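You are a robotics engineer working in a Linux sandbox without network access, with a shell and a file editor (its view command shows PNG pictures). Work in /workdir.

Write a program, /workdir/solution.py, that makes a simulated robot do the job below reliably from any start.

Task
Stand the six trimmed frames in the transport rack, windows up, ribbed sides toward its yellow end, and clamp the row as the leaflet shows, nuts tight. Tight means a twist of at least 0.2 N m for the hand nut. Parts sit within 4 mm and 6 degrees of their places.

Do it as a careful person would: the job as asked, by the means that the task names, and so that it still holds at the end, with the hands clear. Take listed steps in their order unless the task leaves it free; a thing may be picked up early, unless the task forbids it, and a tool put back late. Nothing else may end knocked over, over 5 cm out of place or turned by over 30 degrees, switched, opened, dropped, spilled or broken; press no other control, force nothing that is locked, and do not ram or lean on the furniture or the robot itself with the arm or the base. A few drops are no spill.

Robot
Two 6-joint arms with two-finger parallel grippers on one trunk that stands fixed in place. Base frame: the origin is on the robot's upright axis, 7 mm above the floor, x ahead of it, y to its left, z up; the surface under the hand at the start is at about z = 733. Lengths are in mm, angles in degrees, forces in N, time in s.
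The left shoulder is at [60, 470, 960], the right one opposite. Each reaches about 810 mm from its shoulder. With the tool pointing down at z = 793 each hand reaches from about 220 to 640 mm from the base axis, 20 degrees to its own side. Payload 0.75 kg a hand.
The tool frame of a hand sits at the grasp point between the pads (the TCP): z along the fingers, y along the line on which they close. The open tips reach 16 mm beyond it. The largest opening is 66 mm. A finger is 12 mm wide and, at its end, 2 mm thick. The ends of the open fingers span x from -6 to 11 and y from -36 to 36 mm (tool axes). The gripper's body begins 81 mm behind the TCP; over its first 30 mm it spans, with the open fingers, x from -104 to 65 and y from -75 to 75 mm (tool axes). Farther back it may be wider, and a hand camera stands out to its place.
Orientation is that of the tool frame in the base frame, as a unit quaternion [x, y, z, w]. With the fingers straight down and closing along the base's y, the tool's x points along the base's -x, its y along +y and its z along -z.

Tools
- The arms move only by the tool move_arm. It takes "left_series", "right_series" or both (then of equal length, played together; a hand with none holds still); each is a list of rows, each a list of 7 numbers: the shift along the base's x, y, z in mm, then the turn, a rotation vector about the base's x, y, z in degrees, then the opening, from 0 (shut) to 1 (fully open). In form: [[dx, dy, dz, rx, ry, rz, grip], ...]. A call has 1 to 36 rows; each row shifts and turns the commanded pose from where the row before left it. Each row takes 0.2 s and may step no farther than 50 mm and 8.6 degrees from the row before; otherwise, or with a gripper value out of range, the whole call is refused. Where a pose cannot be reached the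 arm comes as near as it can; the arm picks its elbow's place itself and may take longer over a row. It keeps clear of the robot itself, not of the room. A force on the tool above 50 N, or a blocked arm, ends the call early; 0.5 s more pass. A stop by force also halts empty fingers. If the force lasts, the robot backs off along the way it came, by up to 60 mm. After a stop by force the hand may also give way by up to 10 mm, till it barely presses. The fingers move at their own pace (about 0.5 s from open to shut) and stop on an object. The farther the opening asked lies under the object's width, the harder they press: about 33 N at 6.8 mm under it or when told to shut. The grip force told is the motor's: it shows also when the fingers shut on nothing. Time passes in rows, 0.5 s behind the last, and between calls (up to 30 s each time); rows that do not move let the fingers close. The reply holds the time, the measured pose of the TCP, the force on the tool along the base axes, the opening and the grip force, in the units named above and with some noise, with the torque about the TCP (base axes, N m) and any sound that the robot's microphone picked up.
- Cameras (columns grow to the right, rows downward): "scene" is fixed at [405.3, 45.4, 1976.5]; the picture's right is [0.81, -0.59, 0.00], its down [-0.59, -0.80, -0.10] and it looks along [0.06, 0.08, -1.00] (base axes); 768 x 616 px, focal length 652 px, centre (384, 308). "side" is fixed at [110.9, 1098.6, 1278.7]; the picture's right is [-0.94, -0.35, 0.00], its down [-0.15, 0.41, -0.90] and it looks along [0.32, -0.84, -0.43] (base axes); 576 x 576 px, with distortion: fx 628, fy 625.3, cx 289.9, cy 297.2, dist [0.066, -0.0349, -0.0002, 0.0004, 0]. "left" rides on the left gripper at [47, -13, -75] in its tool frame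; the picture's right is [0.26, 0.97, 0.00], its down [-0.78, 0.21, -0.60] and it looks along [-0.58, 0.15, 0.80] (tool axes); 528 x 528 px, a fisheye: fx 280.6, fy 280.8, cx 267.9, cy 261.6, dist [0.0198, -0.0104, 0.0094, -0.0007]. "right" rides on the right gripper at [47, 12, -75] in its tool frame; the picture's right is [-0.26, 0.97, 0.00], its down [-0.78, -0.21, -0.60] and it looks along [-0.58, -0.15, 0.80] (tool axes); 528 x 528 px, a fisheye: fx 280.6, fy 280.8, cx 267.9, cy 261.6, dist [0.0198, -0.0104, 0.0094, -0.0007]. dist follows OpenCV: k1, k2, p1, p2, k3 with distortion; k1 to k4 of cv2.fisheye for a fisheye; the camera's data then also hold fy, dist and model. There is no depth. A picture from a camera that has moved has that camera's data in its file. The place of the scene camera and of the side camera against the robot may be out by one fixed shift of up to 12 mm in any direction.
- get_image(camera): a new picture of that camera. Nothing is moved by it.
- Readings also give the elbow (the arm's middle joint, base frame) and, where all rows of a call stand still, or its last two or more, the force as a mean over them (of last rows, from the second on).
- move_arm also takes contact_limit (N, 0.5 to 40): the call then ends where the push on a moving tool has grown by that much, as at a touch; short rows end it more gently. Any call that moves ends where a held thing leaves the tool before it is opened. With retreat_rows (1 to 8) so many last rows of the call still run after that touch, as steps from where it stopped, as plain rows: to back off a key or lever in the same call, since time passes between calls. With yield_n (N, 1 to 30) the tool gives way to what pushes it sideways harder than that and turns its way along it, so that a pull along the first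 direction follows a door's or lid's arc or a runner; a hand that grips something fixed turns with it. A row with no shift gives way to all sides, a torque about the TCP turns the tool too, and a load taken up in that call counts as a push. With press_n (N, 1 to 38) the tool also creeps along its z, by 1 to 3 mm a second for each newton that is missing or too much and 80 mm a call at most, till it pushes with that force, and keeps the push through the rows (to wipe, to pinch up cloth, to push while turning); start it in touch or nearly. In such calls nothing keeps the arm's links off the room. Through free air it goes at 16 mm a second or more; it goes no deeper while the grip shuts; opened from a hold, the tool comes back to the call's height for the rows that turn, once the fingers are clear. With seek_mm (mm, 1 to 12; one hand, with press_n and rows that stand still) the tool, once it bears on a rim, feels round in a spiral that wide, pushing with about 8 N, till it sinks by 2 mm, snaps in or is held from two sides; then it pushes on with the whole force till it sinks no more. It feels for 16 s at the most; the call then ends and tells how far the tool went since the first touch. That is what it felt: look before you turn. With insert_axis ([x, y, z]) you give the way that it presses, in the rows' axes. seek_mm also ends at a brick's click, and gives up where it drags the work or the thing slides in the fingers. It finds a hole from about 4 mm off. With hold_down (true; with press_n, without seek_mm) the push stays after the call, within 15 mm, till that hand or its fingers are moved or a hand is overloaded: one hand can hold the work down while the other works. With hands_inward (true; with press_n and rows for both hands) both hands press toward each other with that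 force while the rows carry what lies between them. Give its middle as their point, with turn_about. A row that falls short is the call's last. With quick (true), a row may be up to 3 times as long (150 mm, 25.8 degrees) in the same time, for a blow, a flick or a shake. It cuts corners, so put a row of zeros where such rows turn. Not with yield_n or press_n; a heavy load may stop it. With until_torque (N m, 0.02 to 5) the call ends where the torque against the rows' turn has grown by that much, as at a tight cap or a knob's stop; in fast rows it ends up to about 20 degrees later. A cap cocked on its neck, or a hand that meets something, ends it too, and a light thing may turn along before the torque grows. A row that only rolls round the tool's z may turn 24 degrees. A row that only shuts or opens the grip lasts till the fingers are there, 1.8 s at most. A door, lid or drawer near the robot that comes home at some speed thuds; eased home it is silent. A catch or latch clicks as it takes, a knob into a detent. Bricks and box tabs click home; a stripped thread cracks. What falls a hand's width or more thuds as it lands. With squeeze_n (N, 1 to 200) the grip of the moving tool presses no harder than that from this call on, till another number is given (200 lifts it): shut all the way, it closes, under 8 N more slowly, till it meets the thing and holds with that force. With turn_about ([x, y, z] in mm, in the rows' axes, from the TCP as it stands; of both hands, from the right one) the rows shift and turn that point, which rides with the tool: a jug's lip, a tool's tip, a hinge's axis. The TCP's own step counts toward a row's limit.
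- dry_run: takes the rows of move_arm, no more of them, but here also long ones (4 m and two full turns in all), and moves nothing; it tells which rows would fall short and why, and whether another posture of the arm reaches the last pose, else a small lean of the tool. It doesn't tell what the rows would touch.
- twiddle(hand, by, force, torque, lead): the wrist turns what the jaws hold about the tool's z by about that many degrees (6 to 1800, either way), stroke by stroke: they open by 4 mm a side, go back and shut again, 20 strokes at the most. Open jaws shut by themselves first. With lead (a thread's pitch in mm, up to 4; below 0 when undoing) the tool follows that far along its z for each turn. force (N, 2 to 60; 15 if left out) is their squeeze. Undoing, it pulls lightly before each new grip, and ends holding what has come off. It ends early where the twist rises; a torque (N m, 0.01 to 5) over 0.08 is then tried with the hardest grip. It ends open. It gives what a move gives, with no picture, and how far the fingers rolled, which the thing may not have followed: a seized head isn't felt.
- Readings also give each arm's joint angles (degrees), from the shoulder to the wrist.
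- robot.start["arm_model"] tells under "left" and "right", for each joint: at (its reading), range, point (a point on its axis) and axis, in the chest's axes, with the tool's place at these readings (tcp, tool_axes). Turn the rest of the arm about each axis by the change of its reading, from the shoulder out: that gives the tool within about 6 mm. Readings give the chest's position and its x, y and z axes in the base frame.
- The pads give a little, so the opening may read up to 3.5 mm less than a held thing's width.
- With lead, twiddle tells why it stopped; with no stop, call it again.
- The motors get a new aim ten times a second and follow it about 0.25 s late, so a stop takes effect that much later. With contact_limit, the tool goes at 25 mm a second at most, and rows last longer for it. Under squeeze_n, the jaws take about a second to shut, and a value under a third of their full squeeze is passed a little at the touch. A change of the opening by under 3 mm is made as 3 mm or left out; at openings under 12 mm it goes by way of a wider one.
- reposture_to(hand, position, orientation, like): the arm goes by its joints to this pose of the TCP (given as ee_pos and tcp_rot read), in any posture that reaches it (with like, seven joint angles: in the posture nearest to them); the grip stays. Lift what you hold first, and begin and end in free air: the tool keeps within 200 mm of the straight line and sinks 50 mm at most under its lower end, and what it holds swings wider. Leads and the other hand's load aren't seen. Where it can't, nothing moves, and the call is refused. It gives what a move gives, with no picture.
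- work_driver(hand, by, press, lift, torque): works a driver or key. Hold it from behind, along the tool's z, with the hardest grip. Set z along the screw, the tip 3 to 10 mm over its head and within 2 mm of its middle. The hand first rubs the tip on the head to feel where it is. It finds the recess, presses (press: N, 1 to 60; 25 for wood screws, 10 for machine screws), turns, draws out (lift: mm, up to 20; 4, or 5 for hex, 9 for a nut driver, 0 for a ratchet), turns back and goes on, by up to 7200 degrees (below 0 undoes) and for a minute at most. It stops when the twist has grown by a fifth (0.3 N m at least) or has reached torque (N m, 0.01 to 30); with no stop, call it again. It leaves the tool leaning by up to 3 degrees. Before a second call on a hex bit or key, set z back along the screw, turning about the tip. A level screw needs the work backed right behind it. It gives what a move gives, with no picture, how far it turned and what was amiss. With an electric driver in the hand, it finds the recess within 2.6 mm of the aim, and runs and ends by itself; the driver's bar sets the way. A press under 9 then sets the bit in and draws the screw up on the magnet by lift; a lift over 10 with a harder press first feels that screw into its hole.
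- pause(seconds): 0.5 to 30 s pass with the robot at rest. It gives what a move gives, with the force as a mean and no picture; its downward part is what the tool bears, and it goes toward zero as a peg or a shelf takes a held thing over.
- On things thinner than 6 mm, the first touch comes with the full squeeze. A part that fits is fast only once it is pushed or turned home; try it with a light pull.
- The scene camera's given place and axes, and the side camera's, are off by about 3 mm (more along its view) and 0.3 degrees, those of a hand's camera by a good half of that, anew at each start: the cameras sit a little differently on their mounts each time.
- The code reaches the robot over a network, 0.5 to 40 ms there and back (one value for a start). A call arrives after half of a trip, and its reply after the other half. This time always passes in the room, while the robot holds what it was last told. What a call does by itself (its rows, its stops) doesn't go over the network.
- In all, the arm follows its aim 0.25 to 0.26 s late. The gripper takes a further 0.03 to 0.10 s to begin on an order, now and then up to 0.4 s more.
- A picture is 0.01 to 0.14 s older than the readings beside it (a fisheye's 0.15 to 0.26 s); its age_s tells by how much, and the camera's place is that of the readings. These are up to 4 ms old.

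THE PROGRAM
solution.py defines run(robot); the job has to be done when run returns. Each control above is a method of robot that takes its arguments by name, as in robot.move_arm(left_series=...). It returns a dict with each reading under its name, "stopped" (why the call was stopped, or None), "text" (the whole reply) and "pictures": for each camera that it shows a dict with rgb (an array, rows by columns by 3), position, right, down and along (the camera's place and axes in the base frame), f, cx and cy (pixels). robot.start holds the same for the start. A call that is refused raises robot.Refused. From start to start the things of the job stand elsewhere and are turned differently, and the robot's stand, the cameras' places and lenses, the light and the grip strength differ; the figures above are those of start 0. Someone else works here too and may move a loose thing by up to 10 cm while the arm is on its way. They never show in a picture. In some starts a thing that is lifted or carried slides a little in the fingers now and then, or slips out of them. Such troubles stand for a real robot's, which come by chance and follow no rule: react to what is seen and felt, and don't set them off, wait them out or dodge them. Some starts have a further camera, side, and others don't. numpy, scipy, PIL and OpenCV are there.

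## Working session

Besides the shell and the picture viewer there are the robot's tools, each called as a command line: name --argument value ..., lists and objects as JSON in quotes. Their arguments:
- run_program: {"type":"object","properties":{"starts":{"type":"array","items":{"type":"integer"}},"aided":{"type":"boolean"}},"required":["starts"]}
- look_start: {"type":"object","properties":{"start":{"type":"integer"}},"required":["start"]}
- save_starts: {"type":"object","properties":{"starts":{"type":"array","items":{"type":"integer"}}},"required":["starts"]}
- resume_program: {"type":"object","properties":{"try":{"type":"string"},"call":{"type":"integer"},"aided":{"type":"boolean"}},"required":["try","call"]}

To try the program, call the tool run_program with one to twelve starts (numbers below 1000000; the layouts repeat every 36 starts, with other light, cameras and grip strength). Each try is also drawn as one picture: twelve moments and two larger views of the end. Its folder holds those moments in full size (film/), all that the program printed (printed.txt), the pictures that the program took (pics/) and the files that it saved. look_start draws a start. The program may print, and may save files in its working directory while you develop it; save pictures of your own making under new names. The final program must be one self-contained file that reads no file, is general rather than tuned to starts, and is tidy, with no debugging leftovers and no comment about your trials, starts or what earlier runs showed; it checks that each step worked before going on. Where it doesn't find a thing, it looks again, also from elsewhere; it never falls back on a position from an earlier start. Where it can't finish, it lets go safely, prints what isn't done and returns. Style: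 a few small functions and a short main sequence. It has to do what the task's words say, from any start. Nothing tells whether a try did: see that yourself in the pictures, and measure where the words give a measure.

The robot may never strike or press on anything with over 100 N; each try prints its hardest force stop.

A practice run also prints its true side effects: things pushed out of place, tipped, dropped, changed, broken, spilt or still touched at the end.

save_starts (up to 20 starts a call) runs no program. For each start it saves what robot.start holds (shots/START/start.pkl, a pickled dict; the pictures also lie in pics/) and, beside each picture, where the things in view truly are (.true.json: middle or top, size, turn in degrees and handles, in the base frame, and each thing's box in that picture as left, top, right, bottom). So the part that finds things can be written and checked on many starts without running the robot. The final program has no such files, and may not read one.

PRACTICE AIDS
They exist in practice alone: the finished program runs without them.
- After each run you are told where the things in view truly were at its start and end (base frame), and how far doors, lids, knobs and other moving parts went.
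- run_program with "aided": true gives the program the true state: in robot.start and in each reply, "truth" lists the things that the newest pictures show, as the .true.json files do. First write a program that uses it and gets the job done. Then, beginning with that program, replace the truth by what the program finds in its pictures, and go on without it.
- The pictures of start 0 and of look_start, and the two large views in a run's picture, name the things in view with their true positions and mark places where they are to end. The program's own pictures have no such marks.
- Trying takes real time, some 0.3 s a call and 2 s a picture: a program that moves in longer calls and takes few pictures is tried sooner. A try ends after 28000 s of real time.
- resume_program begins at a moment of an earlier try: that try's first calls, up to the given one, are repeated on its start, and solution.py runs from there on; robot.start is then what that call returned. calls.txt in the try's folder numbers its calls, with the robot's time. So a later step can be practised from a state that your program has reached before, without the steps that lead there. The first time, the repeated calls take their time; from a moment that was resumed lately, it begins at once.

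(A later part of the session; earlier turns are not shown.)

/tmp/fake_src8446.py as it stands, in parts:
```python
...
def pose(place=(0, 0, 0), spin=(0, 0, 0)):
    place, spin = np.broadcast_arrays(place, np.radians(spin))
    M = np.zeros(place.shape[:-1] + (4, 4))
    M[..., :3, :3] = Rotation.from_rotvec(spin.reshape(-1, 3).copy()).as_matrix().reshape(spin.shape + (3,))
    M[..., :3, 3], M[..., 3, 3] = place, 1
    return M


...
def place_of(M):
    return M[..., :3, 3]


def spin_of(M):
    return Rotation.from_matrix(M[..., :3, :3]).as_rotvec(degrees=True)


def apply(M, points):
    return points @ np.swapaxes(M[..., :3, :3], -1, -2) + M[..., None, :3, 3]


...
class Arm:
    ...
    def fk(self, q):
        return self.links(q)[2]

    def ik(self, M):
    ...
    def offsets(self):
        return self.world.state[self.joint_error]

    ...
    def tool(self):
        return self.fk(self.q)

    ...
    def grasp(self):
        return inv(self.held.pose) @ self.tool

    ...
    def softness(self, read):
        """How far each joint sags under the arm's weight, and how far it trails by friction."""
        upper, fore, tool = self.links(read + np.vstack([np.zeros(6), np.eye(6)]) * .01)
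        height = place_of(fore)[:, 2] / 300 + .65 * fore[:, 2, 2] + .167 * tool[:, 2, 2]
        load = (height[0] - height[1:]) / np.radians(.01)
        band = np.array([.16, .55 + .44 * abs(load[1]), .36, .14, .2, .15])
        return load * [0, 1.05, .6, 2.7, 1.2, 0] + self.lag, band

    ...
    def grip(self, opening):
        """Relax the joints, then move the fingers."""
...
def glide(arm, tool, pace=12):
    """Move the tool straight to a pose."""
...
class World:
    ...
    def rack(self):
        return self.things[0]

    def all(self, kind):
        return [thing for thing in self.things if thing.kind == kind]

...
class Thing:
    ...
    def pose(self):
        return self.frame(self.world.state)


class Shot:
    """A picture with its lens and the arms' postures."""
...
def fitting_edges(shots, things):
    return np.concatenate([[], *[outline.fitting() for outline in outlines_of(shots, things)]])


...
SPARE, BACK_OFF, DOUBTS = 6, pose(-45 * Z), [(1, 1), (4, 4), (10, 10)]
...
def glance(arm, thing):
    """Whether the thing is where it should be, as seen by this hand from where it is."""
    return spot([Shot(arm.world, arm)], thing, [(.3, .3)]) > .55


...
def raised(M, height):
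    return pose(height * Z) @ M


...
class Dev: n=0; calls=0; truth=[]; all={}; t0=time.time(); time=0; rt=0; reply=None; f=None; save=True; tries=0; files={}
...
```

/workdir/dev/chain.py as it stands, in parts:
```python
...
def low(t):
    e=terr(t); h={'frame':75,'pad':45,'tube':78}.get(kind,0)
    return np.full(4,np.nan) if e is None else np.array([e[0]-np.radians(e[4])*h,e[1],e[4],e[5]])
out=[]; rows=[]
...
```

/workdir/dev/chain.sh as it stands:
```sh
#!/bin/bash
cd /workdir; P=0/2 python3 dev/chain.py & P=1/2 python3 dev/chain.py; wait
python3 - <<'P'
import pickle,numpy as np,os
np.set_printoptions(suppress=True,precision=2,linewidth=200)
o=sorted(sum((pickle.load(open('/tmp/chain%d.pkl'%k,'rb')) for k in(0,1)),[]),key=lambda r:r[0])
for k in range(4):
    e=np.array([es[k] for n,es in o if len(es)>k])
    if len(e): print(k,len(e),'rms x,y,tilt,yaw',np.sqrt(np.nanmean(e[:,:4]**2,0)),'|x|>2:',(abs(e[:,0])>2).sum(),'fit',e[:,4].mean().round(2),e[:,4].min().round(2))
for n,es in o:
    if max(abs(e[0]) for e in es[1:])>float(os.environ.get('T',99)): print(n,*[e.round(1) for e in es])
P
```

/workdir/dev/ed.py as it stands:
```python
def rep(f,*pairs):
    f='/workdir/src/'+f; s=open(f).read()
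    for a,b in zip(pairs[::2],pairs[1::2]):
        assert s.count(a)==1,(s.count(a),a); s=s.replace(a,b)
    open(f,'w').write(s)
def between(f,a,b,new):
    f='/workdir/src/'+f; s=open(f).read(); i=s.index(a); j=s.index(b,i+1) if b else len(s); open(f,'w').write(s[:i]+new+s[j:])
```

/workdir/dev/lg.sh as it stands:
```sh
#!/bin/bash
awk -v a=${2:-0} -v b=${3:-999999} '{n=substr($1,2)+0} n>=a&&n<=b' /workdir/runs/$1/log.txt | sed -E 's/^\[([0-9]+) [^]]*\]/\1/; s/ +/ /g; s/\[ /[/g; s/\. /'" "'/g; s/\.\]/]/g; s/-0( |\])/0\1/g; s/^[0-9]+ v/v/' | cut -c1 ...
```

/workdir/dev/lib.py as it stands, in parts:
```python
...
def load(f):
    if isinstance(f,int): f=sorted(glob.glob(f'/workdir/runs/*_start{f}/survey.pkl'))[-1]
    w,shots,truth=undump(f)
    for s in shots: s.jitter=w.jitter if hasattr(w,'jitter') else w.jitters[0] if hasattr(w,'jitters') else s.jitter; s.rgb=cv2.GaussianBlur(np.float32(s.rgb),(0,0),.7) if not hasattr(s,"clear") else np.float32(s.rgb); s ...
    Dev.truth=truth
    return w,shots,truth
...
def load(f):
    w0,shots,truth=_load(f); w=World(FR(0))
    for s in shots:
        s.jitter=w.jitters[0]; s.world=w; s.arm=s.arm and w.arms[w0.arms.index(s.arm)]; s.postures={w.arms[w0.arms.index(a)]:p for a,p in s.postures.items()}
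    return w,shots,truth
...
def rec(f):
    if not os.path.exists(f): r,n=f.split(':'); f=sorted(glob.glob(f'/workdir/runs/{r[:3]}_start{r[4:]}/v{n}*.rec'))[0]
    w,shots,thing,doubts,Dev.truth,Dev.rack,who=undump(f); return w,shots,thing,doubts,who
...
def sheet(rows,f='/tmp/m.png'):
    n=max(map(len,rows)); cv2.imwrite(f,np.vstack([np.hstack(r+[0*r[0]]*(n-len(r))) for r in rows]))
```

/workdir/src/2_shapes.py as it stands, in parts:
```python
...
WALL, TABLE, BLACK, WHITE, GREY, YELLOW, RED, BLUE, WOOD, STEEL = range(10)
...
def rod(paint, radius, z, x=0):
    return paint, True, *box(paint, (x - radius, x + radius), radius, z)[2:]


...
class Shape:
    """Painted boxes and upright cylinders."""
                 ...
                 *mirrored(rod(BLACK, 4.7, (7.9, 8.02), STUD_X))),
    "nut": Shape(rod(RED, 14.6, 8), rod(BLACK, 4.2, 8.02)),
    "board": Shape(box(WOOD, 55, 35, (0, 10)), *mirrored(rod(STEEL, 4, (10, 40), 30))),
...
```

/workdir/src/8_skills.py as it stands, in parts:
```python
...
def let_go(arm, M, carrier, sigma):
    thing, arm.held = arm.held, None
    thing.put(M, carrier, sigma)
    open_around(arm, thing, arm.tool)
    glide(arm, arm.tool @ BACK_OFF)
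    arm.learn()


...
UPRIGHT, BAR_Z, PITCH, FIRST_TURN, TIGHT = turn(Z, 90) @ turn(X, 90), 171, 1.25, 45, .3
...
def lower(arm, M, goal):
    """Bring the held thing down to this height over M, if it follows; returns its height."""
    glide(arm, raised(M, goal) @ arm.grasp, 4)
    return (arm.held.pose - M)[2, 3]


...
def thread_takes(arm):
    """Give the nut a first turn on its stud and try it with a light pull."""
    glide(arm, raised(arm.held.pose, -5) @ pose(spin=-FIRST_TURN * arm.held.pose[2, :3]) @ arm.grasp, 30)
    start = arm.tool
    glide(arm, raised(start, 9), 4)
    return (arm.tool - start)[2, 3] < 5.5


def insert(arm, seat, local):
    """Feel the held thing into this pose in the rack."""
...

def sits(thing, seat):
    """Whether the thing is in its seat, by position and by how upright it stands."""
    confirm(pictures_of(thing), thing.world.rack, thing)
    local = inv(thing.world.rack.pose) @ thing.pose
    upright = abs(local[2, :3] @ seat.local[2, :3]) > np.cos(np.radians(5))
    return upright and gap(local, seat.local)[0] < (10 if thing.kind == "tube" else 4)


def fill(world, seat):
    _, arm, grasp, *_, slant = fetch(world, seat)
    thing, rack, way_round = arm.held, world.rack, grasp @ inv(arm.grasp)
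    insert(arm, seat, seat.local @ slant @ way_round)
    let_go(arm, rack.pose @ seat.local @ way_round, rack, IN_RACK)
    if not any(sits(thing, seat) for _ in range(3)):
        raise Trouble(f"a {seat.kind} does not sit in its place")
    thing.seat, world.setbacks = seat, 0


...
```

```bash
cd /workdir; python3 - <<'E'
import json,glob,collections
c=collections.Counter()
for f in glob.glob('shots/*/pics/*.true.json'):
    for t in json.load(open(f))['things']:
        if t['name'] in('hand nut','foam pad','spacer tube','hold-down bar','trimmed frame','transport rack'): c[t['name'],t['tilt'],tuple(t['size'])]+=1
print(c)
E
sed -i 's/np.array(\[e\[0\]-np.radians(e\[4\])\*h,e\[1\],e\[4\],e\[5\]\])/np.array([e[0]-np.radians(e[4])*h,e[1]+np.radians(e[3])*h,e[4],e[2] if kind in("nut","tube") else e[5]])/' dev/chain.py
K=nut R=027 N=3 dev/chain.sh
cd src;  PYTHONPATH=../dev python3 - <<'E'
from ed import *
rep('2_shapes.py','Shape(rod(RED, 14.6, 8), rod(BLACK, 4.2, 8.02))','Shape(rod(RED, 14.7, (-3, 8)), rod(RED, 8.4, (-8, -3)), rod(BLACK, 4.2, 8.02))')
E
cd ..; K=nut R=027 N=3 dev/chain.sh
```

```text
Counter({('trimmed frame', 90, (190.0, 150.0, 36.0)): 736, ('trimmed frame', 0, (190.0, 150.0, 36.0)): 368, ('foam pad', 0, (20.0, 176.0, 90.0)): 368, ('spacer tube', 0, (20.0, 20.0, 156.0)): 368, ('hand nut', 0, (30.0, 30.0, 16.0)): 368, ('transport rack', 0, (370.0, 196.0, 190.0)): 184, ('hold-down bar', 0, (370.0, 30.0, 16.0)): 184})
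0 18 rms x,y,tilt,yaw [2.47 4.64 1.12 3.23] |x|>2: 6 fit 0.66 0.51
1 18 rms x,y,tilt,yaw [1.18 2.01 1.88 1.45] |x|>2: 2 fit 0.68 0.48
2 11 rms x,y,tilt,yaw [1.2  2.85 1.8  1.81] |x|>2: 2 fit 0.72 0.62
3 5 rms x,y,tilt,yaw [0.78 4.31 1.83 2.3 ] |x|>2: 0 fit 0.8 0.73
0 18 rms x,y,tilt,yaw [2.52 4.39 0.88 3.09] |x|>2: 8 fit 0.97 0.78
1 18 rms x,y,tilt,yaw [0.75 1.37 1.84 0.64] |x|>2: 0 fit 0.95 0.86
2 11 rms x,y,tilt,yaw [0.88 1.8  1.69 0.77] |x|>2: 0 fit 0.97 0.95
3 5 rms x,y,tilt,yaw [1.28 5.28 2.33 2.94] |x|>2: 1 fit 0.98 0.95
```

```bash
cd /workdir; cat > /tmp/t1.py <<'E'
exec(open('/workdir/dev/lib.py').read())
for f in '027_15:0860_9 027_15:0881_1 027_15:0902_3 027_2:0980_7 027_2:0997_9 027_2:1020_1 027_2:1038_3 027_2:1060_5 027_7:0953_1 027_7:0971_3 027_5:1198_0 027_5:1216_2'.split():
    w,shots,t,d,who=rec(f); a=t.carrier; z=w.rack.pose[2,3]+195+(a.tool-t.pose)[2,3]
    print(f,'z read %.1f wanted %.1f cmd %.1f'%(a.tool[2,3]-z,a.fk(a.wanted+a.offsets)[2,3]-z,a.fk(a.ik(a.command)+a.offsets)[2,3]-z),'lag',a.lag,'head',a.heading,'band',a.softness(a.read)[1][1:3],'q',a.read.round())
E
python3 /tmp/t1.py
```

```text
027_15:0860_9 z read 16.5 wanted 16.5 cmd 23.9 lag [-0.01 -0.01  0.03 -0.27 -0.   -0.06] head [-1.  1. -1. -0.  1.  1.] band [1.22 0.36] q [34. 44. 43. -3. 82. 12.]
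027_15:0881_1 z read 1.5 wanted 12.9 cmd 23.6 lag [ 0.01 -0.22  0.8  -0.   -0.44  0.1 ] head [ 1.  1. -1. -1.  1.  1.] band [1.23 0.36] q [35. 47. 39. -4. 85. 13.]
027_15:0902_3 z read 12.0 wanted 13.0 cmd 39.5 lag [-0.18  1.5   0.35 -0.06  0.37  0.01] head [ 1.  1. -1. -1.  1.  1.] band [1.23 0.36] q [35. 47. 37. -4. 88. 13.]
027_2:0980_7 z read 15.0 wanted 15.0 cmd 23.7 lag [-0.1   0.12 -0.21 -0.07  0.25 -0.13] head [-0.  1. -1. -1.  1.  1.] band [1.23 0.36] q [33. 45. 39. -4. 77. 14.]
027_2:0997_9 z read 15.0 wanted 13.0 cmd 23.6 lag [-0.09 -0.5   1.19 -0.01 -0.69  0.07] head [ 1.  1. -1. -1.  1.  1.] band [1.23 0.36] q [34. 46. 39. -4. 77. 14.]
027_2:1020_1 z read 16.1 wanted 13.0 cmd 24.9 lag [ 0.02  0.54 -0.57 -0.2   0.44 -0.33] head [ 1.  1. -1. -1.  1.  1.] band [1.23 0.36] q [33. 44. 41. -4. 75. 14.]
027_2:1038_3 z read 1.0 wanted 12.9 cmd 21.2 lag [-0.05 -0.07  0.02  0.05 -0.19  0.05] head [ 1.  1. -1. -1.  1.  1.] band [1.23 0.36] q [33. 45. 42. -4. 74. 14.]
027_2:1060_5 z read 10.5 wanted 13.0 cmd 33.7 lag [ 0.31  0.94  0.09  0.31  0.45 -0.14] head [ 1.  1. -1. -1.  1.  1.] band [1.23 0.36] q [33. 45. 42. -5. 75. 14.]
027_7:0953_1 z read 13.3 wanted 13.7 cmd 47.2 lag [ 0.05  0.11 -0.03  0.05  0.05 -0.01] head [ 1. -1.  1. -1. -1.  1.] band [1.24 0.36] q [ 35.  45.  43. -12.  71.  30.]
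027_7:0971_3 z read 0.5 wanted 12.8 cmd 23.6 lag [ 0.01 -0.05  0.34 -0.02 -0.29 -0.02] head [ 1.  1. -1. -1.  1.  1.] band [1.24 0.36] q [ 35.  46.  44. -12.  71.  30.]
027_5:1198_0 z read 14.0 wanted 14.1 cmd 17.7 lag [-0.06  0.25 -0.47 -0.09  0.37  0.  ] head [-1.  1.  1. -0. -1. -1.] band [1.2  0.36] q [37. 42. 44. -1. 88. 10.]
027_5:1216_2 z read 13.5 wanted 13.0 cmd 22.1 lag [-0.06  0.25 -0.2  -0.12  0.08 -0.01] head [ 1.  1. -1. -1.  1.  1.] band [1.21 0.36] q [37. 43. 42. -0. 90. 10.]
```

```bash
cd /workdir/src;  PYTHONPATH=../dev python3 - <<'E'
from ed import *
between('8_skills.py','def thread_takes(','def insert(','''def thread_takes(arm):
    """Give the nut a first turn and a light pull: on its thread it holds the hand down, or else the rack comes along."""
    world = arm.world
    glide(arm, raised(arm.held.pose, -5) @ pose(spin=-FIRST_TURN * arm.held.pose[2, :3]) @ arm.grasp, 30)
    glance(arm.other, world.rack)
    M, at_rest = arm.held.pose, fitting_edges([world.last_shot[arm.other]], world.all("bar")).sum()
    rises = any(lower(arm, M, height) > 5 for height in (4, 10))
    if rises and fitting_edges([Shot(world, arm.other)], world.all("bar")).sum() >= .7 * at_rest:
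        return False
    lower(arm, M, 0)
    return True


''')
E
cd ..; for r in 5 9 14; do grep -B2 "sits False\|TROUBLE a rack" runs/027_start$r/log.txt | sed -E 's/^\[[^]]*\]//; s/ +/ /g'; done | grep -v "^--"
```

```text
 v0520_0 sits ll rack 0.64++ moved 0.4 0.0 err [ 0.4 7.6 0.1 0. -0. -0.1]
 v0520_1 sits ll pad 0.96+ moved 8.8 8.4 err [-2.3 -0.3 0.3 11. -8.2 0.9]
 sits False [-148.3 0.7 59.3] true [-146. 1. 59.] 11 180.0
 v0529_2 sits ll rack 0.70+ moved 0.7 0.1 err [ 1. 7.8 0.1 0. -0. 0. ]
 v0529_3 sits ll pad 0.90 moved 0.9 0.8 err [ -0.8 0.3 -0.7 11.1 -10. 0.8]
 sits False [-146.8 1.3 58.3] true [-146. 1. 59.] 11 180.0
 v0537_4 sits ll rack 0.74 moved 0.3 0.1 err [ 0.8 8.1 0.1 0. -0. 0.1]
 v0537_5 sits ll pad 0.71 moved 2.8 4.1 err [-3.6 0.2 -1.1 11.1 -5.7 0.5]
 sits False [-149.6 1.2 57.9] true [-146. 1. 59.] 11 180.0
 poke -0.9 [ 0.9 -0.2]
 v0659_4 sits ll rack 0.43++ moved 0.2 0.2 err [ 0.6 8. 0.2 0. -0. 0.2]
 TROUBLE a rack is not where it should be @ assemble fill sits confirm
 v0765_1 sits ll rack 0.49++ moved 0.5 0.2 err [ 0.1 8.1 0.2 0. -0. 0.2]
 v0765_2 sits ll pad 0.71+ moved 10.0 7.4 err [-2.2 0.6 -0.9 9.9 -7.4 0.4]
 sits False [-148.2 1.6 58.1] true [-146. 1. 59.] 10 180.0
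 v0774_3 sits ll rack 0.75 moved 0.5 0.0 err [ 0.4 8.4 0.2 0. -0. 0.2]
 v0774_4 sits ll pad 0.88 moved 1.1 1.5 err [ 0.3 0.6 -1. 9.9 -10.5 0.6]
 sits False [-145.7 1.6 58. ] true [-146. 1. 59.] 10 180.0
 v0782_5 sits ll rack 0.71 moved 0.4 0.1 err [ 0.4 8.1 0.2 0. -0. 0.1]
 v0782_6 sits ll pad 0.83 moved 2.6 3.7 err [-2.3 0.6 -1.2 10.1 -6.6 0.5]
 sits False [-148.3 1.6 57.8] true [-146. 1. 59.] 10 180.0
 v0504_9 sits rr rack 0.72 moved 0.7 0.1 err [-0.9 3.1 -0.2 0. -0. 0.1]
 v0504_0 sits rr pad 1.00+ moved 7.5 8.8 err [ 1.7 -2. 0.5 -8.9 8.8 0.5]
 sits False [145.9 0.5 59.5] true [144.2 2.5 59. ] 9 0.0
 v0511_1 sits rr rack 0.80 moved 0.3 0.1 err [-0.7 3.3 -0.1 0. -0. 0. ]
 v0511_2 sits rr pad 0.98 moved 0.4 0.2 err [ 1.9 -1.2 0.5 -8.9 8.7 0.8]
 sits False [146. 1.3 59.5] true [144.2 2.5 59. ] 9 0.0
 v0519_3 sits lr rack 0.73 moved 0.6 0.1 err [-0.2 3.6 -0.1 0. -0. -0.1]
 v0519_4 sits lr pad 0.94 moved 0.6 0.1 err [ 0.8 -1.4 0.4 -9.1 8.4 1. ]
 sits False [145. 1.1 59.4] true [144.2 2.5 59. ] 9 0.0
 v0616_1 sits lr rack 0.55++ moved 0.8 0.1 err [-0. 3.6 -0.1 0. -0. 0. ]
 v0616_2 sits lr pad 0.95+ moved 8.0 10.2 err [ 0.1 -0.7 -0.3 -11.1 10.2 1.1]
 sits False [146.2 1.5 58.7] true [146.1 2.2 59. ] 11 0.0
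 v0623_3 sits rr rack 0.80 moved 0.9 0.0 err [-0.3 2.9 -0.1 0. -0. 0. ]
 v0623_4 sits rr pad 0.99 moved 0.3 0.2 err [ 0.6 -0.8 0.3 -10.8 10.5 1. ]
 sits False [146.7 1.4 59.3] true [146.1 2.2 59. ] 11 0.0
 v0632_5 sits rr rack 0.80 moved 0.2 0.1 err [-0.2 2.9 -0. 0. -0. 0.1]
 v0632_6 sits rr pad 1.00 moved 0.1 0.1 err [ 0.6 -0.7 0.3 -11. 10.3 1. ]
 sits False [146.7 1.4 59.3] true [146.1 2.2 59. ] 11 0.0
 v0733_3 sits rr rack 0.50++ moved 0.6 0.2 err [-0.5 3.4 0. 0. -0. 0. ]
 v0733_4 sits rr pad 0.97+ moved 8.2 10.4 err [ 0.3 -0.9 -0.6 -10.8 10.4 1. ]
 sits False [146.4 1.2 58.4] true [146.1 2.2 59. ] 11 0.0
 v0741_5 sits rr rack 0.74 moved 0.2 0.1 err [-0.4 3.5 0. 0. -0. 0. ]
 v0741_6 sits rr pad 0.95 moved 0.8 0.5 err [ 0.6 -1.8 0.2 -10.7 10.8 0.7]
 sits False [146.7 0.4 59.2] true [146.1 2.2 59. ] 11 0.0
 v0749_7 sits rl rack 0.73 moved 0.2 0.1 err [-0.6 3.6 0. 0. -0. 0. ]
 v0749_8 sits rl pad 0.84 moved 0.8 0.9 err [ 0.8 -0.7 -0.6 -11. 9.8 1.1]
 sits False [147. 1.4 58.4] true [146.1 2.2 59. ] 11 0.0
 v0474_4 sits ll rack 0.60++ moved 0.6 0.2 err [ 0.9 5.4 -1.1 0. -0. 0.5]
 v0474_5 sits ll pad 0.93+ moved 7.2 10.4 err [ -1.3 1.1 -0.4 10.1 -10.2 1.1]
 sits False [-146.3 0.7 58.6] true [-145. -0.5 59. ] 10 180.0
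 v0482_6 sits ll rack 0.71 moved 0.5 0.0 err [ 1.3 5.7 -1.1 0. -0. 0.5]
 v0482_7 sits ll pad 0.75 moved 0.8 1.1 err [-1.1 1.8 -1.4 9.7 -9.1 0.5]
 sits False [-146.1 1.4 57.6] true [-145. -0.5 59. ] 10 180.0
 v0491_8 sits ll rack 0.76 moved 0.6 0.1 err [ 1.1 5. -1.1 0. -0. 0.4]
 v0491_9 sits ll pad 0.77 moved 0.3 0.5 err [-0.6 1.8 -1.3 9.7 -9.7 0.7]
 sits False [-145.7 1.3 57.7] true [-145. -0.5 59. ] 10 180.0
```

```bash
cd /workdir/src;  PYTHONPATH=../dev python3 - <<'E'
from ed import *
rep('8_skills.py','''def sits(thing''','''def straighten(arm, M, slant):
    """A pad goes in leaning, to keep the hand off the frames: swing the loosened fingertips in, so that it stands at M."""
    arm.grip(arm.width + SPARE)
    glide(arm, M @ pose(100 * Z, 1.4 * spin_of(slant)) @ pose(-100 * Z) @ inv(M) @ arm.tool, 20)


def sits(thing''','''    let_go(arm, rack.pose @ seat.local @ way_round''','''    if seat.kind == "pad":
        straighten(arm, rack.pose @ seat.local, slant)
    let_go(arm, rack.pose @ seat.local @ way_round''')
E
cd ..; dev/lg.sh 027_start2 786 950 | grep -v "try \|None"; dev/lg.sh 027_start6 791 975 | grep -v "try \|None"
```

```text
v0793_0 examine rr bar 0.98 moved 0.7 0.2 err [-0.5 -0.7 0 0 0 -0.1]
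793 TAKE bar [337 -8 756] right at[0 0 3] z[0.1 0.7 -0.7] y[-1 0.1 0 ] c2.5 [51 40 106 104 23 -129]
v0799_1 approach r bar 0.97 moved 0.1 0.0 err [-0.5 -0.8 0 0 0 -0.1]
v0805_2 take r bar 0.60 moved 1.4 6.4 err [-0.3 0.7 0.5 -1.3 -7.4 -0.5]
805 taken open 29.8 off [1.4 0.5 1 ] [-1 -6.2 0.2]
805 INSERT right [28 58 35 48 66 -72]
v0818_3 insert llr bar 0.89 moved 1.8 4.9 err [-0.9 -0.6 0.6 -5.2 5.2 -0.1]
v0818_4 insert llr rack 0.84 moved 0.1 0.0 err [1.4 -0.9 0.3 0 0 -0.2]
820 REPLY {'stopped': 'stopped in row 5 (right hand): the force on the tool passed its limit at 50 N (the readings are from after the stop); the commanded pose is now the measured one', 'sto
822 TROUBLE stopped in row 5 (right hand): the force on the tool passed its limit at 50 N (the readings are from after the stop); the commanded pose is now the measured one @ poke settle gli
823 WITHDRAW right bar
v0833_5 withdraw llr bar 0.78 moved 0.5 3.5 err [-0.9 -0.2 -0.3 -3.5 3.4 0.3]
835 REPLY {'stopped': 'stopped in row 4 (right hand): the force on the tool passed its limit at 50 N (the readings are from after the stop); the commanded pose is now the measured one', 'sto
837 TROUBLE stopped in row 4 (right hand): the force on the tool passed its limit at 50 N (the readings are from after the stop); the commanded pose is now the measured one @ set_down go tra
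840 CHECKPOINT survey
v0893_6 look_around srr rack 0.77 moved 0.4 0.0 err [1.1 -1.1 0.3 0 0 -0.1]
893 FOUND ra1/0 fr1/0 fr0/0 fr0/0 fr0/0 fr0/0 fr0/0 pa0/0 pa0/0 tu0/0 tu1/0 le25/0 bo1/0 nu2/0 nu0/0 ba0/0
893 CHECKPOINT ('bar', 0.0)
v0901_7 examine ll bar 0.83 moved 0.8 0.4 err [-0.2 -0.3 -0.3 -0.5 -3.6 -0.6]
901 TAKE bar [566 -28 929] right at[-18 0 3] z[0.1 0.7 -0.7] y[-1 0 -0.1] c2.6 [30 50 43 37 64 -74]
v0907_8 approach r bar 0.98 moved 0.4 0.2 err [-0.1 -0.5 -0.4 -0.5 -3.8 -0.7]
v0913_9 take r bar 0.97 moved 0.9 0.2 err [-1.1 0.1 0.9 -1 -4.6 -0.3]
913 taken open 29.8 off [2 0.2 2.7] [0.1 -0.5 -0.4]
913 INSERT right [28 56 37 42 67 -70]
v0924_0 insert llr bar 0.82 moved 1.5 1.4 err [-1.6 -0.7 0.2 -0.5 1 -0.8]
v0924_1 insert llr rack 0.84 moved 0.3 0.0 err [1.6 -0.7 0.4 0 0 0 ]
931 rub
934 rub
937 rub
939 poke 2.5 [-3 1.1]
v0949_2 sits rl rack 0.87 moved 1.1 0.1 err [1.4 -0.7 0.4 0 0 -0.9]
v0949_3 sits rl bar 0.86 moved 0.2 0.3 err [-0.2 -0.7 0 0.7 0 1.1]
949 sits True [-1.2 0.3 172 ] true [-1 1 172] 0 -1.0
949 FILLED bar cpu 336 mem 336
949 CHECKPOINT ('nut', -168.0)
v0798_8 examine lr bar 0.95 moved 1.2 0.1 err [4.6 -0.4 0 0 0 0.5]
798 TAKE bar [344 -6 759] left at[9 0 3] z[0 -0.7 -0.7] y[1 0 0] c2.7 [48 42 100 85 30 -119]
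v0804_9 approach l bar 0.93 moved 0.9 0.1 err [4.5 0.4 0 0 0 0.6]
v0810_0 take l bar 0.59 moved 0.9 3.2 err [5.2 0.4 -0.5 -1.6 -2.2 0.5]
810 taken open 29.7 off [-1.2 0 -1.7] [0.1 3.3 0.4]
810 INSERT left [28 55 36 38 71 -77]
v0822_1 insert rrl bar 0.82 moved 3.8 3.2 err [-0.8 -0.7 0.1 -0.5 3.3 -0.3]
v0822_2 insert rrl rack 0.86 moved 0.7 0.0 err [-5.4 -2.2 3 0 0 0.3]
833 rub
835 poke 4.5 [-14.9 12.8]
v0847_3 insert rrl bar 0.79+ moved 6.5 6.3 err [-0.2 -1.3 0.9 -1.1 6.1 0.2]
v0847_4 insert rrl rack 0.75 moved 0.6 0.2 err [-5.9 -3.3 2.9 0 0 0.6]
858 rub
860 poke 4.1 [-12.2 9.9]
v0871_5 insert rrl bar 0.72 moved 2.4 3.7 err [6 -10.5 0.7 0.5 4.1 3.5]
v0871_6 insert rrl rack 0.67++ moved 10.0 3.0 err [-7.9 -3.6 2.9 0 0 0.5]
882 rub
884 poke 5.7 [-11.2 11.2]
v0896_7 insert rrl bar 0.65++ moved 5.6 4.7 err [4.1 -8.8 -1 -1.7 3.8 3.3]
v0896_8 insert rrl rack 0.88 moved 5.8 2.3 err [-6.4 -1.5 2.9 0 0 0.7]
905 rub
907 poke 20.1 [-2.4 1.5]
908 REPLY {'stopped': 'stopped in row 6 (left hand): the held thing left the tool; the commanded pose is now the measured one'}
910 TROUBLE stopped in row 6 (left hand): the held thing left the tool; the commanded pose is now the measured one @ fill insert glide follow play
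911 WITHDRAW left bar
913 CHECKPOINT survey
v0966_9 look_around sll rack 0.77 moved 5.5 1.8 err [-6 -1.5 2.9 0 0 0.5]
966 FOUND ra6/0 fr2/0 fr2/0 fr1/0 fr1/0 fr1/0 fr0/0 pa2/0 pa0/0 tu1/0 tu0/0 le25/0 bo3/0 nu5/0 nu5/0 ba?
966 CHECKPOINT ('bar', 0.0)
972 TROUBLE a bar is not where it should be @ fill fetch choose examine confirm
974 CHECKPOINT survey
```

```bash
cd /workdir; cat > /tmp/t1.py <<'E'
exec(open('/workdir/dev/lib.py').read())
class Un(Un):
    def persistent_load(s,n): return None if 'imread' in n else eval(n)
for f in '027_6:0822_1 027_6:0847_3 027_6:0871_5 027_6:0896_7 027_2:0818_3 027_2:0833_5 027_2:0924_0'.split():
    w,shots,t,d,who=rec(f); a=t.carrier
    print(f,'read',a.read.round(1),'cmd',a.ik(a.command).round(1),'off',a.offsets.round(1),'lag',a.lag.round(1))
rows=[]
for f in sorted(glob.glob('/workdir/runs/027*/v*.rec')):
    w,shots,t,d,who=rec(f)
    for a in w.arms:
        if a.read[2]<36: rows.append((round(a.read[2],1),f[17:-4],a.ik(a.command).round(1),(a.read-a.ik(a.command)).round(1)))
last=None
for r in sorted(rows,key=first):
    if r[0]!=last: print(*r)
    last=r[0]
E
python3 /tmp/t1.py | head -40; for r in runs/027*; do grep -A9 "TAKE bar" $r/log.txt | grep "TAKE\|taken\|insert.*bar" | sed -E 's/^\[[^]]*\]//; s/ +/ /g; s/TAKE bar \[[^]]*\]//; s/ y\[.*//; s/v[0-9_]+ insert \w+ bar//' | tr '\n' ' '; echo; done
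```

```text
027_6:0822_1 read [ 28.2  55.1  29.4  34.   72.6 -73.4] cmd [ 30.1  54.8  27.5  35.3  72.2 -72.1] off [-1.8 -0.2  0.1  2.7  3.4 -1.4] lag [-1.2  0.1  0.7 -1.   0.3 -0.7]
027_6:0847_3 read [ 28.3  54.4  31.3  36.6  70.2 -71.2] cmd [ 31.1  53.6  29.9  38.6  69.9 -70.1] off [-1.8 -0.2  0.1  2.7  3.4 -1.4] lag [-1.5 -0.1  1.5 -1.5 -0.2 -1.5]
027_6:0871_5 read [ 28.2  49.4  45.   44.2  60.4 -78. ] cmd [ 30.8  45.5  43.8  46.   60.1 -76.8] off [-1.8 -0.2  0.1  2.7  3.4 -1.4] lag [-1.5  0.7 -0.1 -1.5  0.4 -1.1]
027_6:0896_7 read [ 29.   45.   55.4  50.   52.2 -81.8] cmd [ 31.6  41.1  54.2  52.   52.1 -80.8] off [-1.8 -0.2  0.1  2.7  3.4 -1.4] lag [-1.5  0.5  0.6 -1.5  0.2 -1.4]
027_2:0818_3 read [ 29.2  58.7  27.7  44.2  68.8 -66. ] cmd [ 29.5  57.3  28.   45.3  68.1 -67.5] off [-1.1 -0.1 -0.1  2.3  1.2 -0.6] lag [-0.1  0.9 -0.8 -0.9  0.4  1.4]
027_2:0833_5 read [ 30.5  61.1  19.8  38.1  75.  -61.8] cmd [ 30.5  60.4  18.5  38.7  75.4 -61.6] off [-1.1 -0.1 -0.1  2.3  1.2 -0.6] lag [-0.   1.5 -0.4 -0.5  0.2  0.4]
027_2:0924_0 read [ 29.1  55.9  31.3  38.2  70.2 -65.3] cmd [ 29.   54.6  31.1  39.   69.7 -65.4] off [-1.1 -0.1 -0.1  2.3  1.2 -0.6] lag [ 0.   0.8 -0.7 -0.5  0.7  0.3]
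18.5 _start2/v1628_0 [ 42.7  61.2  18.5 -37.6  92.3  71.8] [-0.1  0.6  0.   0.1 -0.1  0.2]
19.8 _start2/v0833_5 [ 30.5  60.4  18.5  38.7  75.4 -61.6] [ 0.   0.7  1.4 -0.6 -0.4 -0.2]
21.6 _start2/v1573_7 [ 43.2  57.7  22.9 -38.   90.5  73.7] [-0.1  1.4 -1.3  0.3  0.3 -0.7]
23.0 _start7/v1351_8 [  29.8   52.2   24.4    1.1  104.6 -164.5] [ 0.1  1.1 -1.3  0.2  1.1 -0.1]
23.6 _start1/v0371_5 [ 37.7  53.1  24.5  19.1  86.8 -54.6] [ 0.   1.3 -0.9 -0.2  1.   0.1]
23.7 _start1/v0364_3 [ 37.7  53.1  24.5  19.1  86.8 -54.6] [ 0.   1.2 -0.8 -0.2  0.9  0.1]
24.1 _start2/v1588_8 [ 43.2  58.   23.  -38.   90.4  73.8] [-0.1  0.2  1.1  0.4 -0.5  0.1]
24.3 _start2/v1475_1 [ 43.5  56.4  25.3 -38.1  89.8  74.6] [ 0.   1.3 -1.   0.2  0.7 -0.3]
25.0 _start5/v0529_2 [ 46.7  50.1  22.9 -11.1 106.4  40.5] [ 0.2 -0.2  2.1  0.1 -0.7  0.5]
25.1 _start2/v1556_6 [ 43.4  57.5  24.2 -38.3  90.2  74.6] [-0.2  0.3  1.   0.4 -0.3 -0. ]
25.4 _start5/v1516_8 [ 43.9  52.5  24.7 -20.7 102.7  87.1] [ 0.1  0.5  0.6  0.1 -0.3 -0. ]
25.5 _start15/v0797_2 [ 36.8  58.1  25.3  25.5  59.3 -56.2] [ 0.1  1.5  0.2 -0.5  0.5  0.5]
25.6 _start2/v1608_9 [ 43.2  59.7  19.8 -37.9  91.6  72.9] [-0.1 -2.   5.8  0.2 -2.4  1.6]
25.9 _start2/v1336_2 [ 43.7  54.3  27.9 -38.1  90.   74.3] [ 0.2  1.4 -2.   0.5  1.1 -1. ]
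26.0 _start2/v1508_3 [ 43.4  57.3  24.4 -38.1  89.9  74.4] [-0.1 -0.1  1.6  0.3 -0.7  0.1]
26.3 _start2/v1083_7 [29.5 54.3 26.  55.1 64.4 92.5] [ 0.1  0.6  0.3 -0.4 -0.2 -0.2]
26.4 _start2/v1524_4 [ 43.3  57.   24.4 -38.2  89.9  74.6] [-0.2 -0.2  2.   0.4 -1.1  0.1]
27.0 _start2/v1841_2 [ 15.9  56.5  26.3  38.3  95.9 -87.7] [ 0.2  0.4  0.7 -0.3 -0.3  0.3]
27.1 _start2/v1489_2 [ 43.3  57.3  23.9 -38.2  90.1  74. ] [-0.1 -0.8  3.2  0.3 -1.5  0.8]
27.5 _start2/v1824_1 [ 15.9  55.4  27.3  38.2  95.3 -88.1] [ 0.1  0.8  0.1 -0.3 -0.1  0.2]
27.6 _start14/v1045_7 [ 47.7  57.2  25.8  26.4  46.1 -51.2] [-0.1  0.1  1.8  0.2 -0.4 -0.5]
27.7 _start14/v1053_9 [ 47.7  57.2  25.8  26.4  46.1 -51.2] [-0.1  0.   1.9  0.2 -0.5 -0.5]
27.8 _start2/v0680_7 [  36.2   58.2   25.5   48.7   53.6 -152.9] [ 0.1 -0.3  2.3  0.4 -0.9 -1.3]
28.2 _start14/v1045_7 [ 22.3  46.1  27.1  20.8 103.9 -51.5] [-0.   1.2  1.  -0.2 -0.2 -0.1]
28.4 _start11/v1236_5 [ 10.4  51.4  26.5  25.   98.6 -85.1] [-0.2 -0.1  1.9 -0.3 -0.8  0. ]
28.5 _start2/v1542_5 [ 43.3  56.5  26.1 -38.2  89.2  74.8] [-0.2 -0.4  2.3  0.5 -1.1  0.4]
28.8 _start2/v1330_0 [ 44.2  48.6  29.8  20.7  50.9 -99.6] [ 0.1  1.2 -1.1 -0.6  1.2  0.2]
28.9 _start2/v1311_8 [ 44.2  48.6  29.8  20.7  50.9 -99.6] [ 0.1  1.2 -1.  -0.5  1.2  0.2]
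29.1 _start2/v1460_0 [ 43.9  55.1  27.7 -38.1  89.2  75.7] [-0.2  0.1  1.4  0.4 -0.7 -0. ]
29.4 _start2/v1164_1 [15.3 50.3 27.9 41.4 91.5 20.6] [-0.   0.9  1.4 -0.4 -0.3 -0.3]
29.5 _start2/v1646_1 [ 16.3  53.6  28.4  38.6  95.6 -87.1] [-0.1  0.2  1.2 -0.4 -0.2  0.2]
29.6 _start0/v1157_8 [ 35.9  51.   27.8  17.   97.1 -88.7] [ 0.1 -0.2  1.8 -0.3 -0.6  0.3]
29.7 _start15/v1106_4 [ 33.7  49.8  30.4  -0.1 101.7 161.2] [-0.2  0.6 -0.8 -0.1  0.5 -0.3]
  left at[0. 0. 3.] z[ 0. -0.3 -0.9]  taken open 29.8 off [-0.6 0.1 -0.5] [0.2 0. 0. ]   0.87 moved 5.5 0.7 err [ 1.1 -0. 0.8 -0.8 0.9 0.2] 
  left at[12. 0. 7.] z[-0.3 0.3 -0.9]  taken open 31.5 off [-0.6 1.3 -0.3] [-0.5 0.4 -0.4]   0.79 moved 3.6 0.8 err [-0.2 0.3 1.3 2.2 1.7 -0.6] 
  right at[0. 0. 3.] z[ 0.2 -0.7 -0.7]  taken open 29.8 off [-0.1 0.1 -1. ] [-0.4 -1.3 0.4]   0.87 moved 1.9 0.7 err [-0.5 -0.5 -0.1 0.6 0.2 -0.5] 
  left at[0. 0. 3.] z[ 0. -0.6 -0.8]  taken open 29.9 off [-0.3 -0.5 0.3] [-0. 0.2 -0.1]   0.90 moved 1.6 0.5 err [ 0.3 -1.3 -0.4 0.5 0.1 -0.2] 
  left at[9. 0. 3.] z[ 0.1 -0.7 -0.7]  taken open 29.8 off [-2.7 -2.4 -1.2] [-0.5 1.5 -0.1]   0.96 moved 2.9 1.2 err None 
  right at[0. 0. 3.] z[ 0.1 0.7 -0.7]  taken open 29.8 off [1.4 0.5 1. ] [-1. -6.2 0.2]   0.89 moved 1.8 4.9 err [-0.9 -0.6 0.6 -5.2 5.2 -0.1]   right at[-18. 0. 3.] z[ 0.1 0.7 -0.7]  taken open 29.8 off [2. 0.2 2.7] [ 0.1 -0.5 -0.4]   0.82 moved 1.5 1.4 err [-1.6 -0.7 0.2 -0.5 1. -0.8] 
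  right at[0. 0. 3.] z[ 0.1 0.6 -0.8]  taken open 29.6 off [ 0.3 -0.5 -0.2] [ 0.2 0. -0.3]   0.80 moved 0.3 1.1 err [ 0.3 -1.5 0.4 0. 0.4 -0.4]   0.86 moved 0.1 0.8 err [ 0.6 -1.8 0.5 -1.8 0.7 -0.1] 
  left at[9. 0. 3.] z[-0. -0.7 -0.7]  taken open 29.7 off [-1.2 0. -1.7] [0.1 3.3 0.4]   0.82 moved 3.8 3.2 err [-0.8 -0.7 0.1 -0.5 3.3 -0.3]   0.79+ moved 6.5 6.3 err [-0.2 -1.3 0.9 -1.1 6.1 0.2] 
  right at[0. 0. 3.] z[ 0.2 0.7 -0.7]  taken open 29.6 off [-1.9 0.8 0.7] [ 0.3 0.3 -0.8]   0.82 moved 4.3 1.5 err [-0. -1. -0.1 2.1 -0.8 -0.6] 
  left at[0. 0. 3.] z[ 0.1 -0.3 -0.9]  taken open 29.8 off [0.2 0.1 0.2] [0.1 0.4 0.1]   0.83 moved 1.3 1.2 err [-0.3 -0.1 -0.4 0. 0.2 -0.6] Exception ignored on flushing sys.stdout:
BrokenPipeError: [Errno 32] Broken pipe
```

```bash
cd /workdir; cat > /tmp/t1.py <<'E'
exec(open('/workdir/dev/lib.py').read())
rows=[]
for f in '027_6:0810_0 027_6:0822_1 027_6:0847_3 027_6:0871_5 027_6:0896_7 027_2:0805_2 027_2:0818_3 027_2:0833_5 027_2:0913_9 027_2:0924_0'.split():
    w,shots,t,d,who=rec(f); a=t.carrier; _spot(shots,t,d); L=inv(w.rack.pose)@t.pose; G=a.grasp@pose(9*Z); s=np.sign(G[0,2])
    print(f,'in rack',place_of(L).round(1),'ends',apply(L,np.array([[-168,0,-2.],[168,0,-2]])).round().tolist(),'true tilt',[x['tilt'] for x in Dev.truth if 'bar' in x['name']],'grasp ahead %.1f z %.1f tilt %.1f'%(G[0,3]*s,G[2,3],np.degrees(np.arctan2(abs(G[0,2]),-G[2,2]))),'cam up',G[2,0]>0)
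    if f in('027_6:0822_1','027_2:0818_3'): rows.append([cv2.resize(np.uint8(255*(s.rgb[:,:,::-1]/255)**.6),(600,600)) for s in shots])
sheet(rows)
E
python3 /tmp/t1.py
```

```text
027_6:0810_0 in rack [  74.  -223.6   45.6] ends [[242.0, -213.0, 50.0], [-93.0, -234.0, 37.0]] true tilt [1] grasp ahead -9.7 z 4.6 tilt 41.8 cam up False
027_6:0822_1 in rack [-20.8   7.2 197.1] ends [[147.0, 4.0, 185.0], [-189.0, 11.0, 205.0]] true tilt [8] grasp ahead -8.5 z 7.3 tilt 44.0 cam up False
027_6:0847_3 in rack [-20.4   8.6 202.9] ends [[146.0, 6.0, 183.0], [-188.0, 11.0, 219.0]] true tilt [6] grasp ahead -2.9 z 6.7 tilt 49.6 cam up False
027_6:0871_5 in rack [-13.8   5.5 196.8] ends [[154.0, 7.0, 183.0], [-182.0, 4.0, 207.0]] true tilt [5] grasp ahead -1.2 z 6.8 tilt 53.1 cam up False
027_6:0896_7 in rack [-16.5  10.  194.6] ends [[151.0, 11.0, 181.0], [-184.0, 9.0, 204.0]] true tilt [4] grasp ahead 3.6 z 8.5 tilt 56.9 cam up False
027_2:0805_2 in rack [  -9.6 -245.8   44.4] ends [[156.0, -262.0, 65.0], [-175.0, -230.0, 20.0]] true tilt [1] grasp ahead 0.4 z 2.1 tilt 51.3 cam up False
027_2:0818_3 in rack [ -0.9   1.4 203.6] ends [[166.0, 0.0, 186.0], [-168.0, 2.0, 217.0]] true tilt [5] grasp ahead -0.4 z 3.1 tilt 46.3 cam up False
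027_2:0833_5 in rack [  0.4  -8.2 205.8] ends [[168.0, -2.0, 194.0], [-167.0, -14.0, 214.0]] true tilt [4] grasp ahead 0.1 z 3.4 tilt 42.8 cam up False
027_2:0913_9 in rack [ -0.6 -12.9 218.9] ends [[167.0, -2.0, 230.0], [-168.0, -24.0, 204.0]] true tilt [8] grasp ahead -17.4 z -0.3 tilt 45.5 cam up False
027_2:0924_0 in rack [  0.3  -0.6 199.2] ends [[168.0, -0.0, 194.0], [-168.0, -1.0, 200.0]] true tilt [1] grasp ahead -17.8 z 1.3 tilt 44.3 cam up False
```

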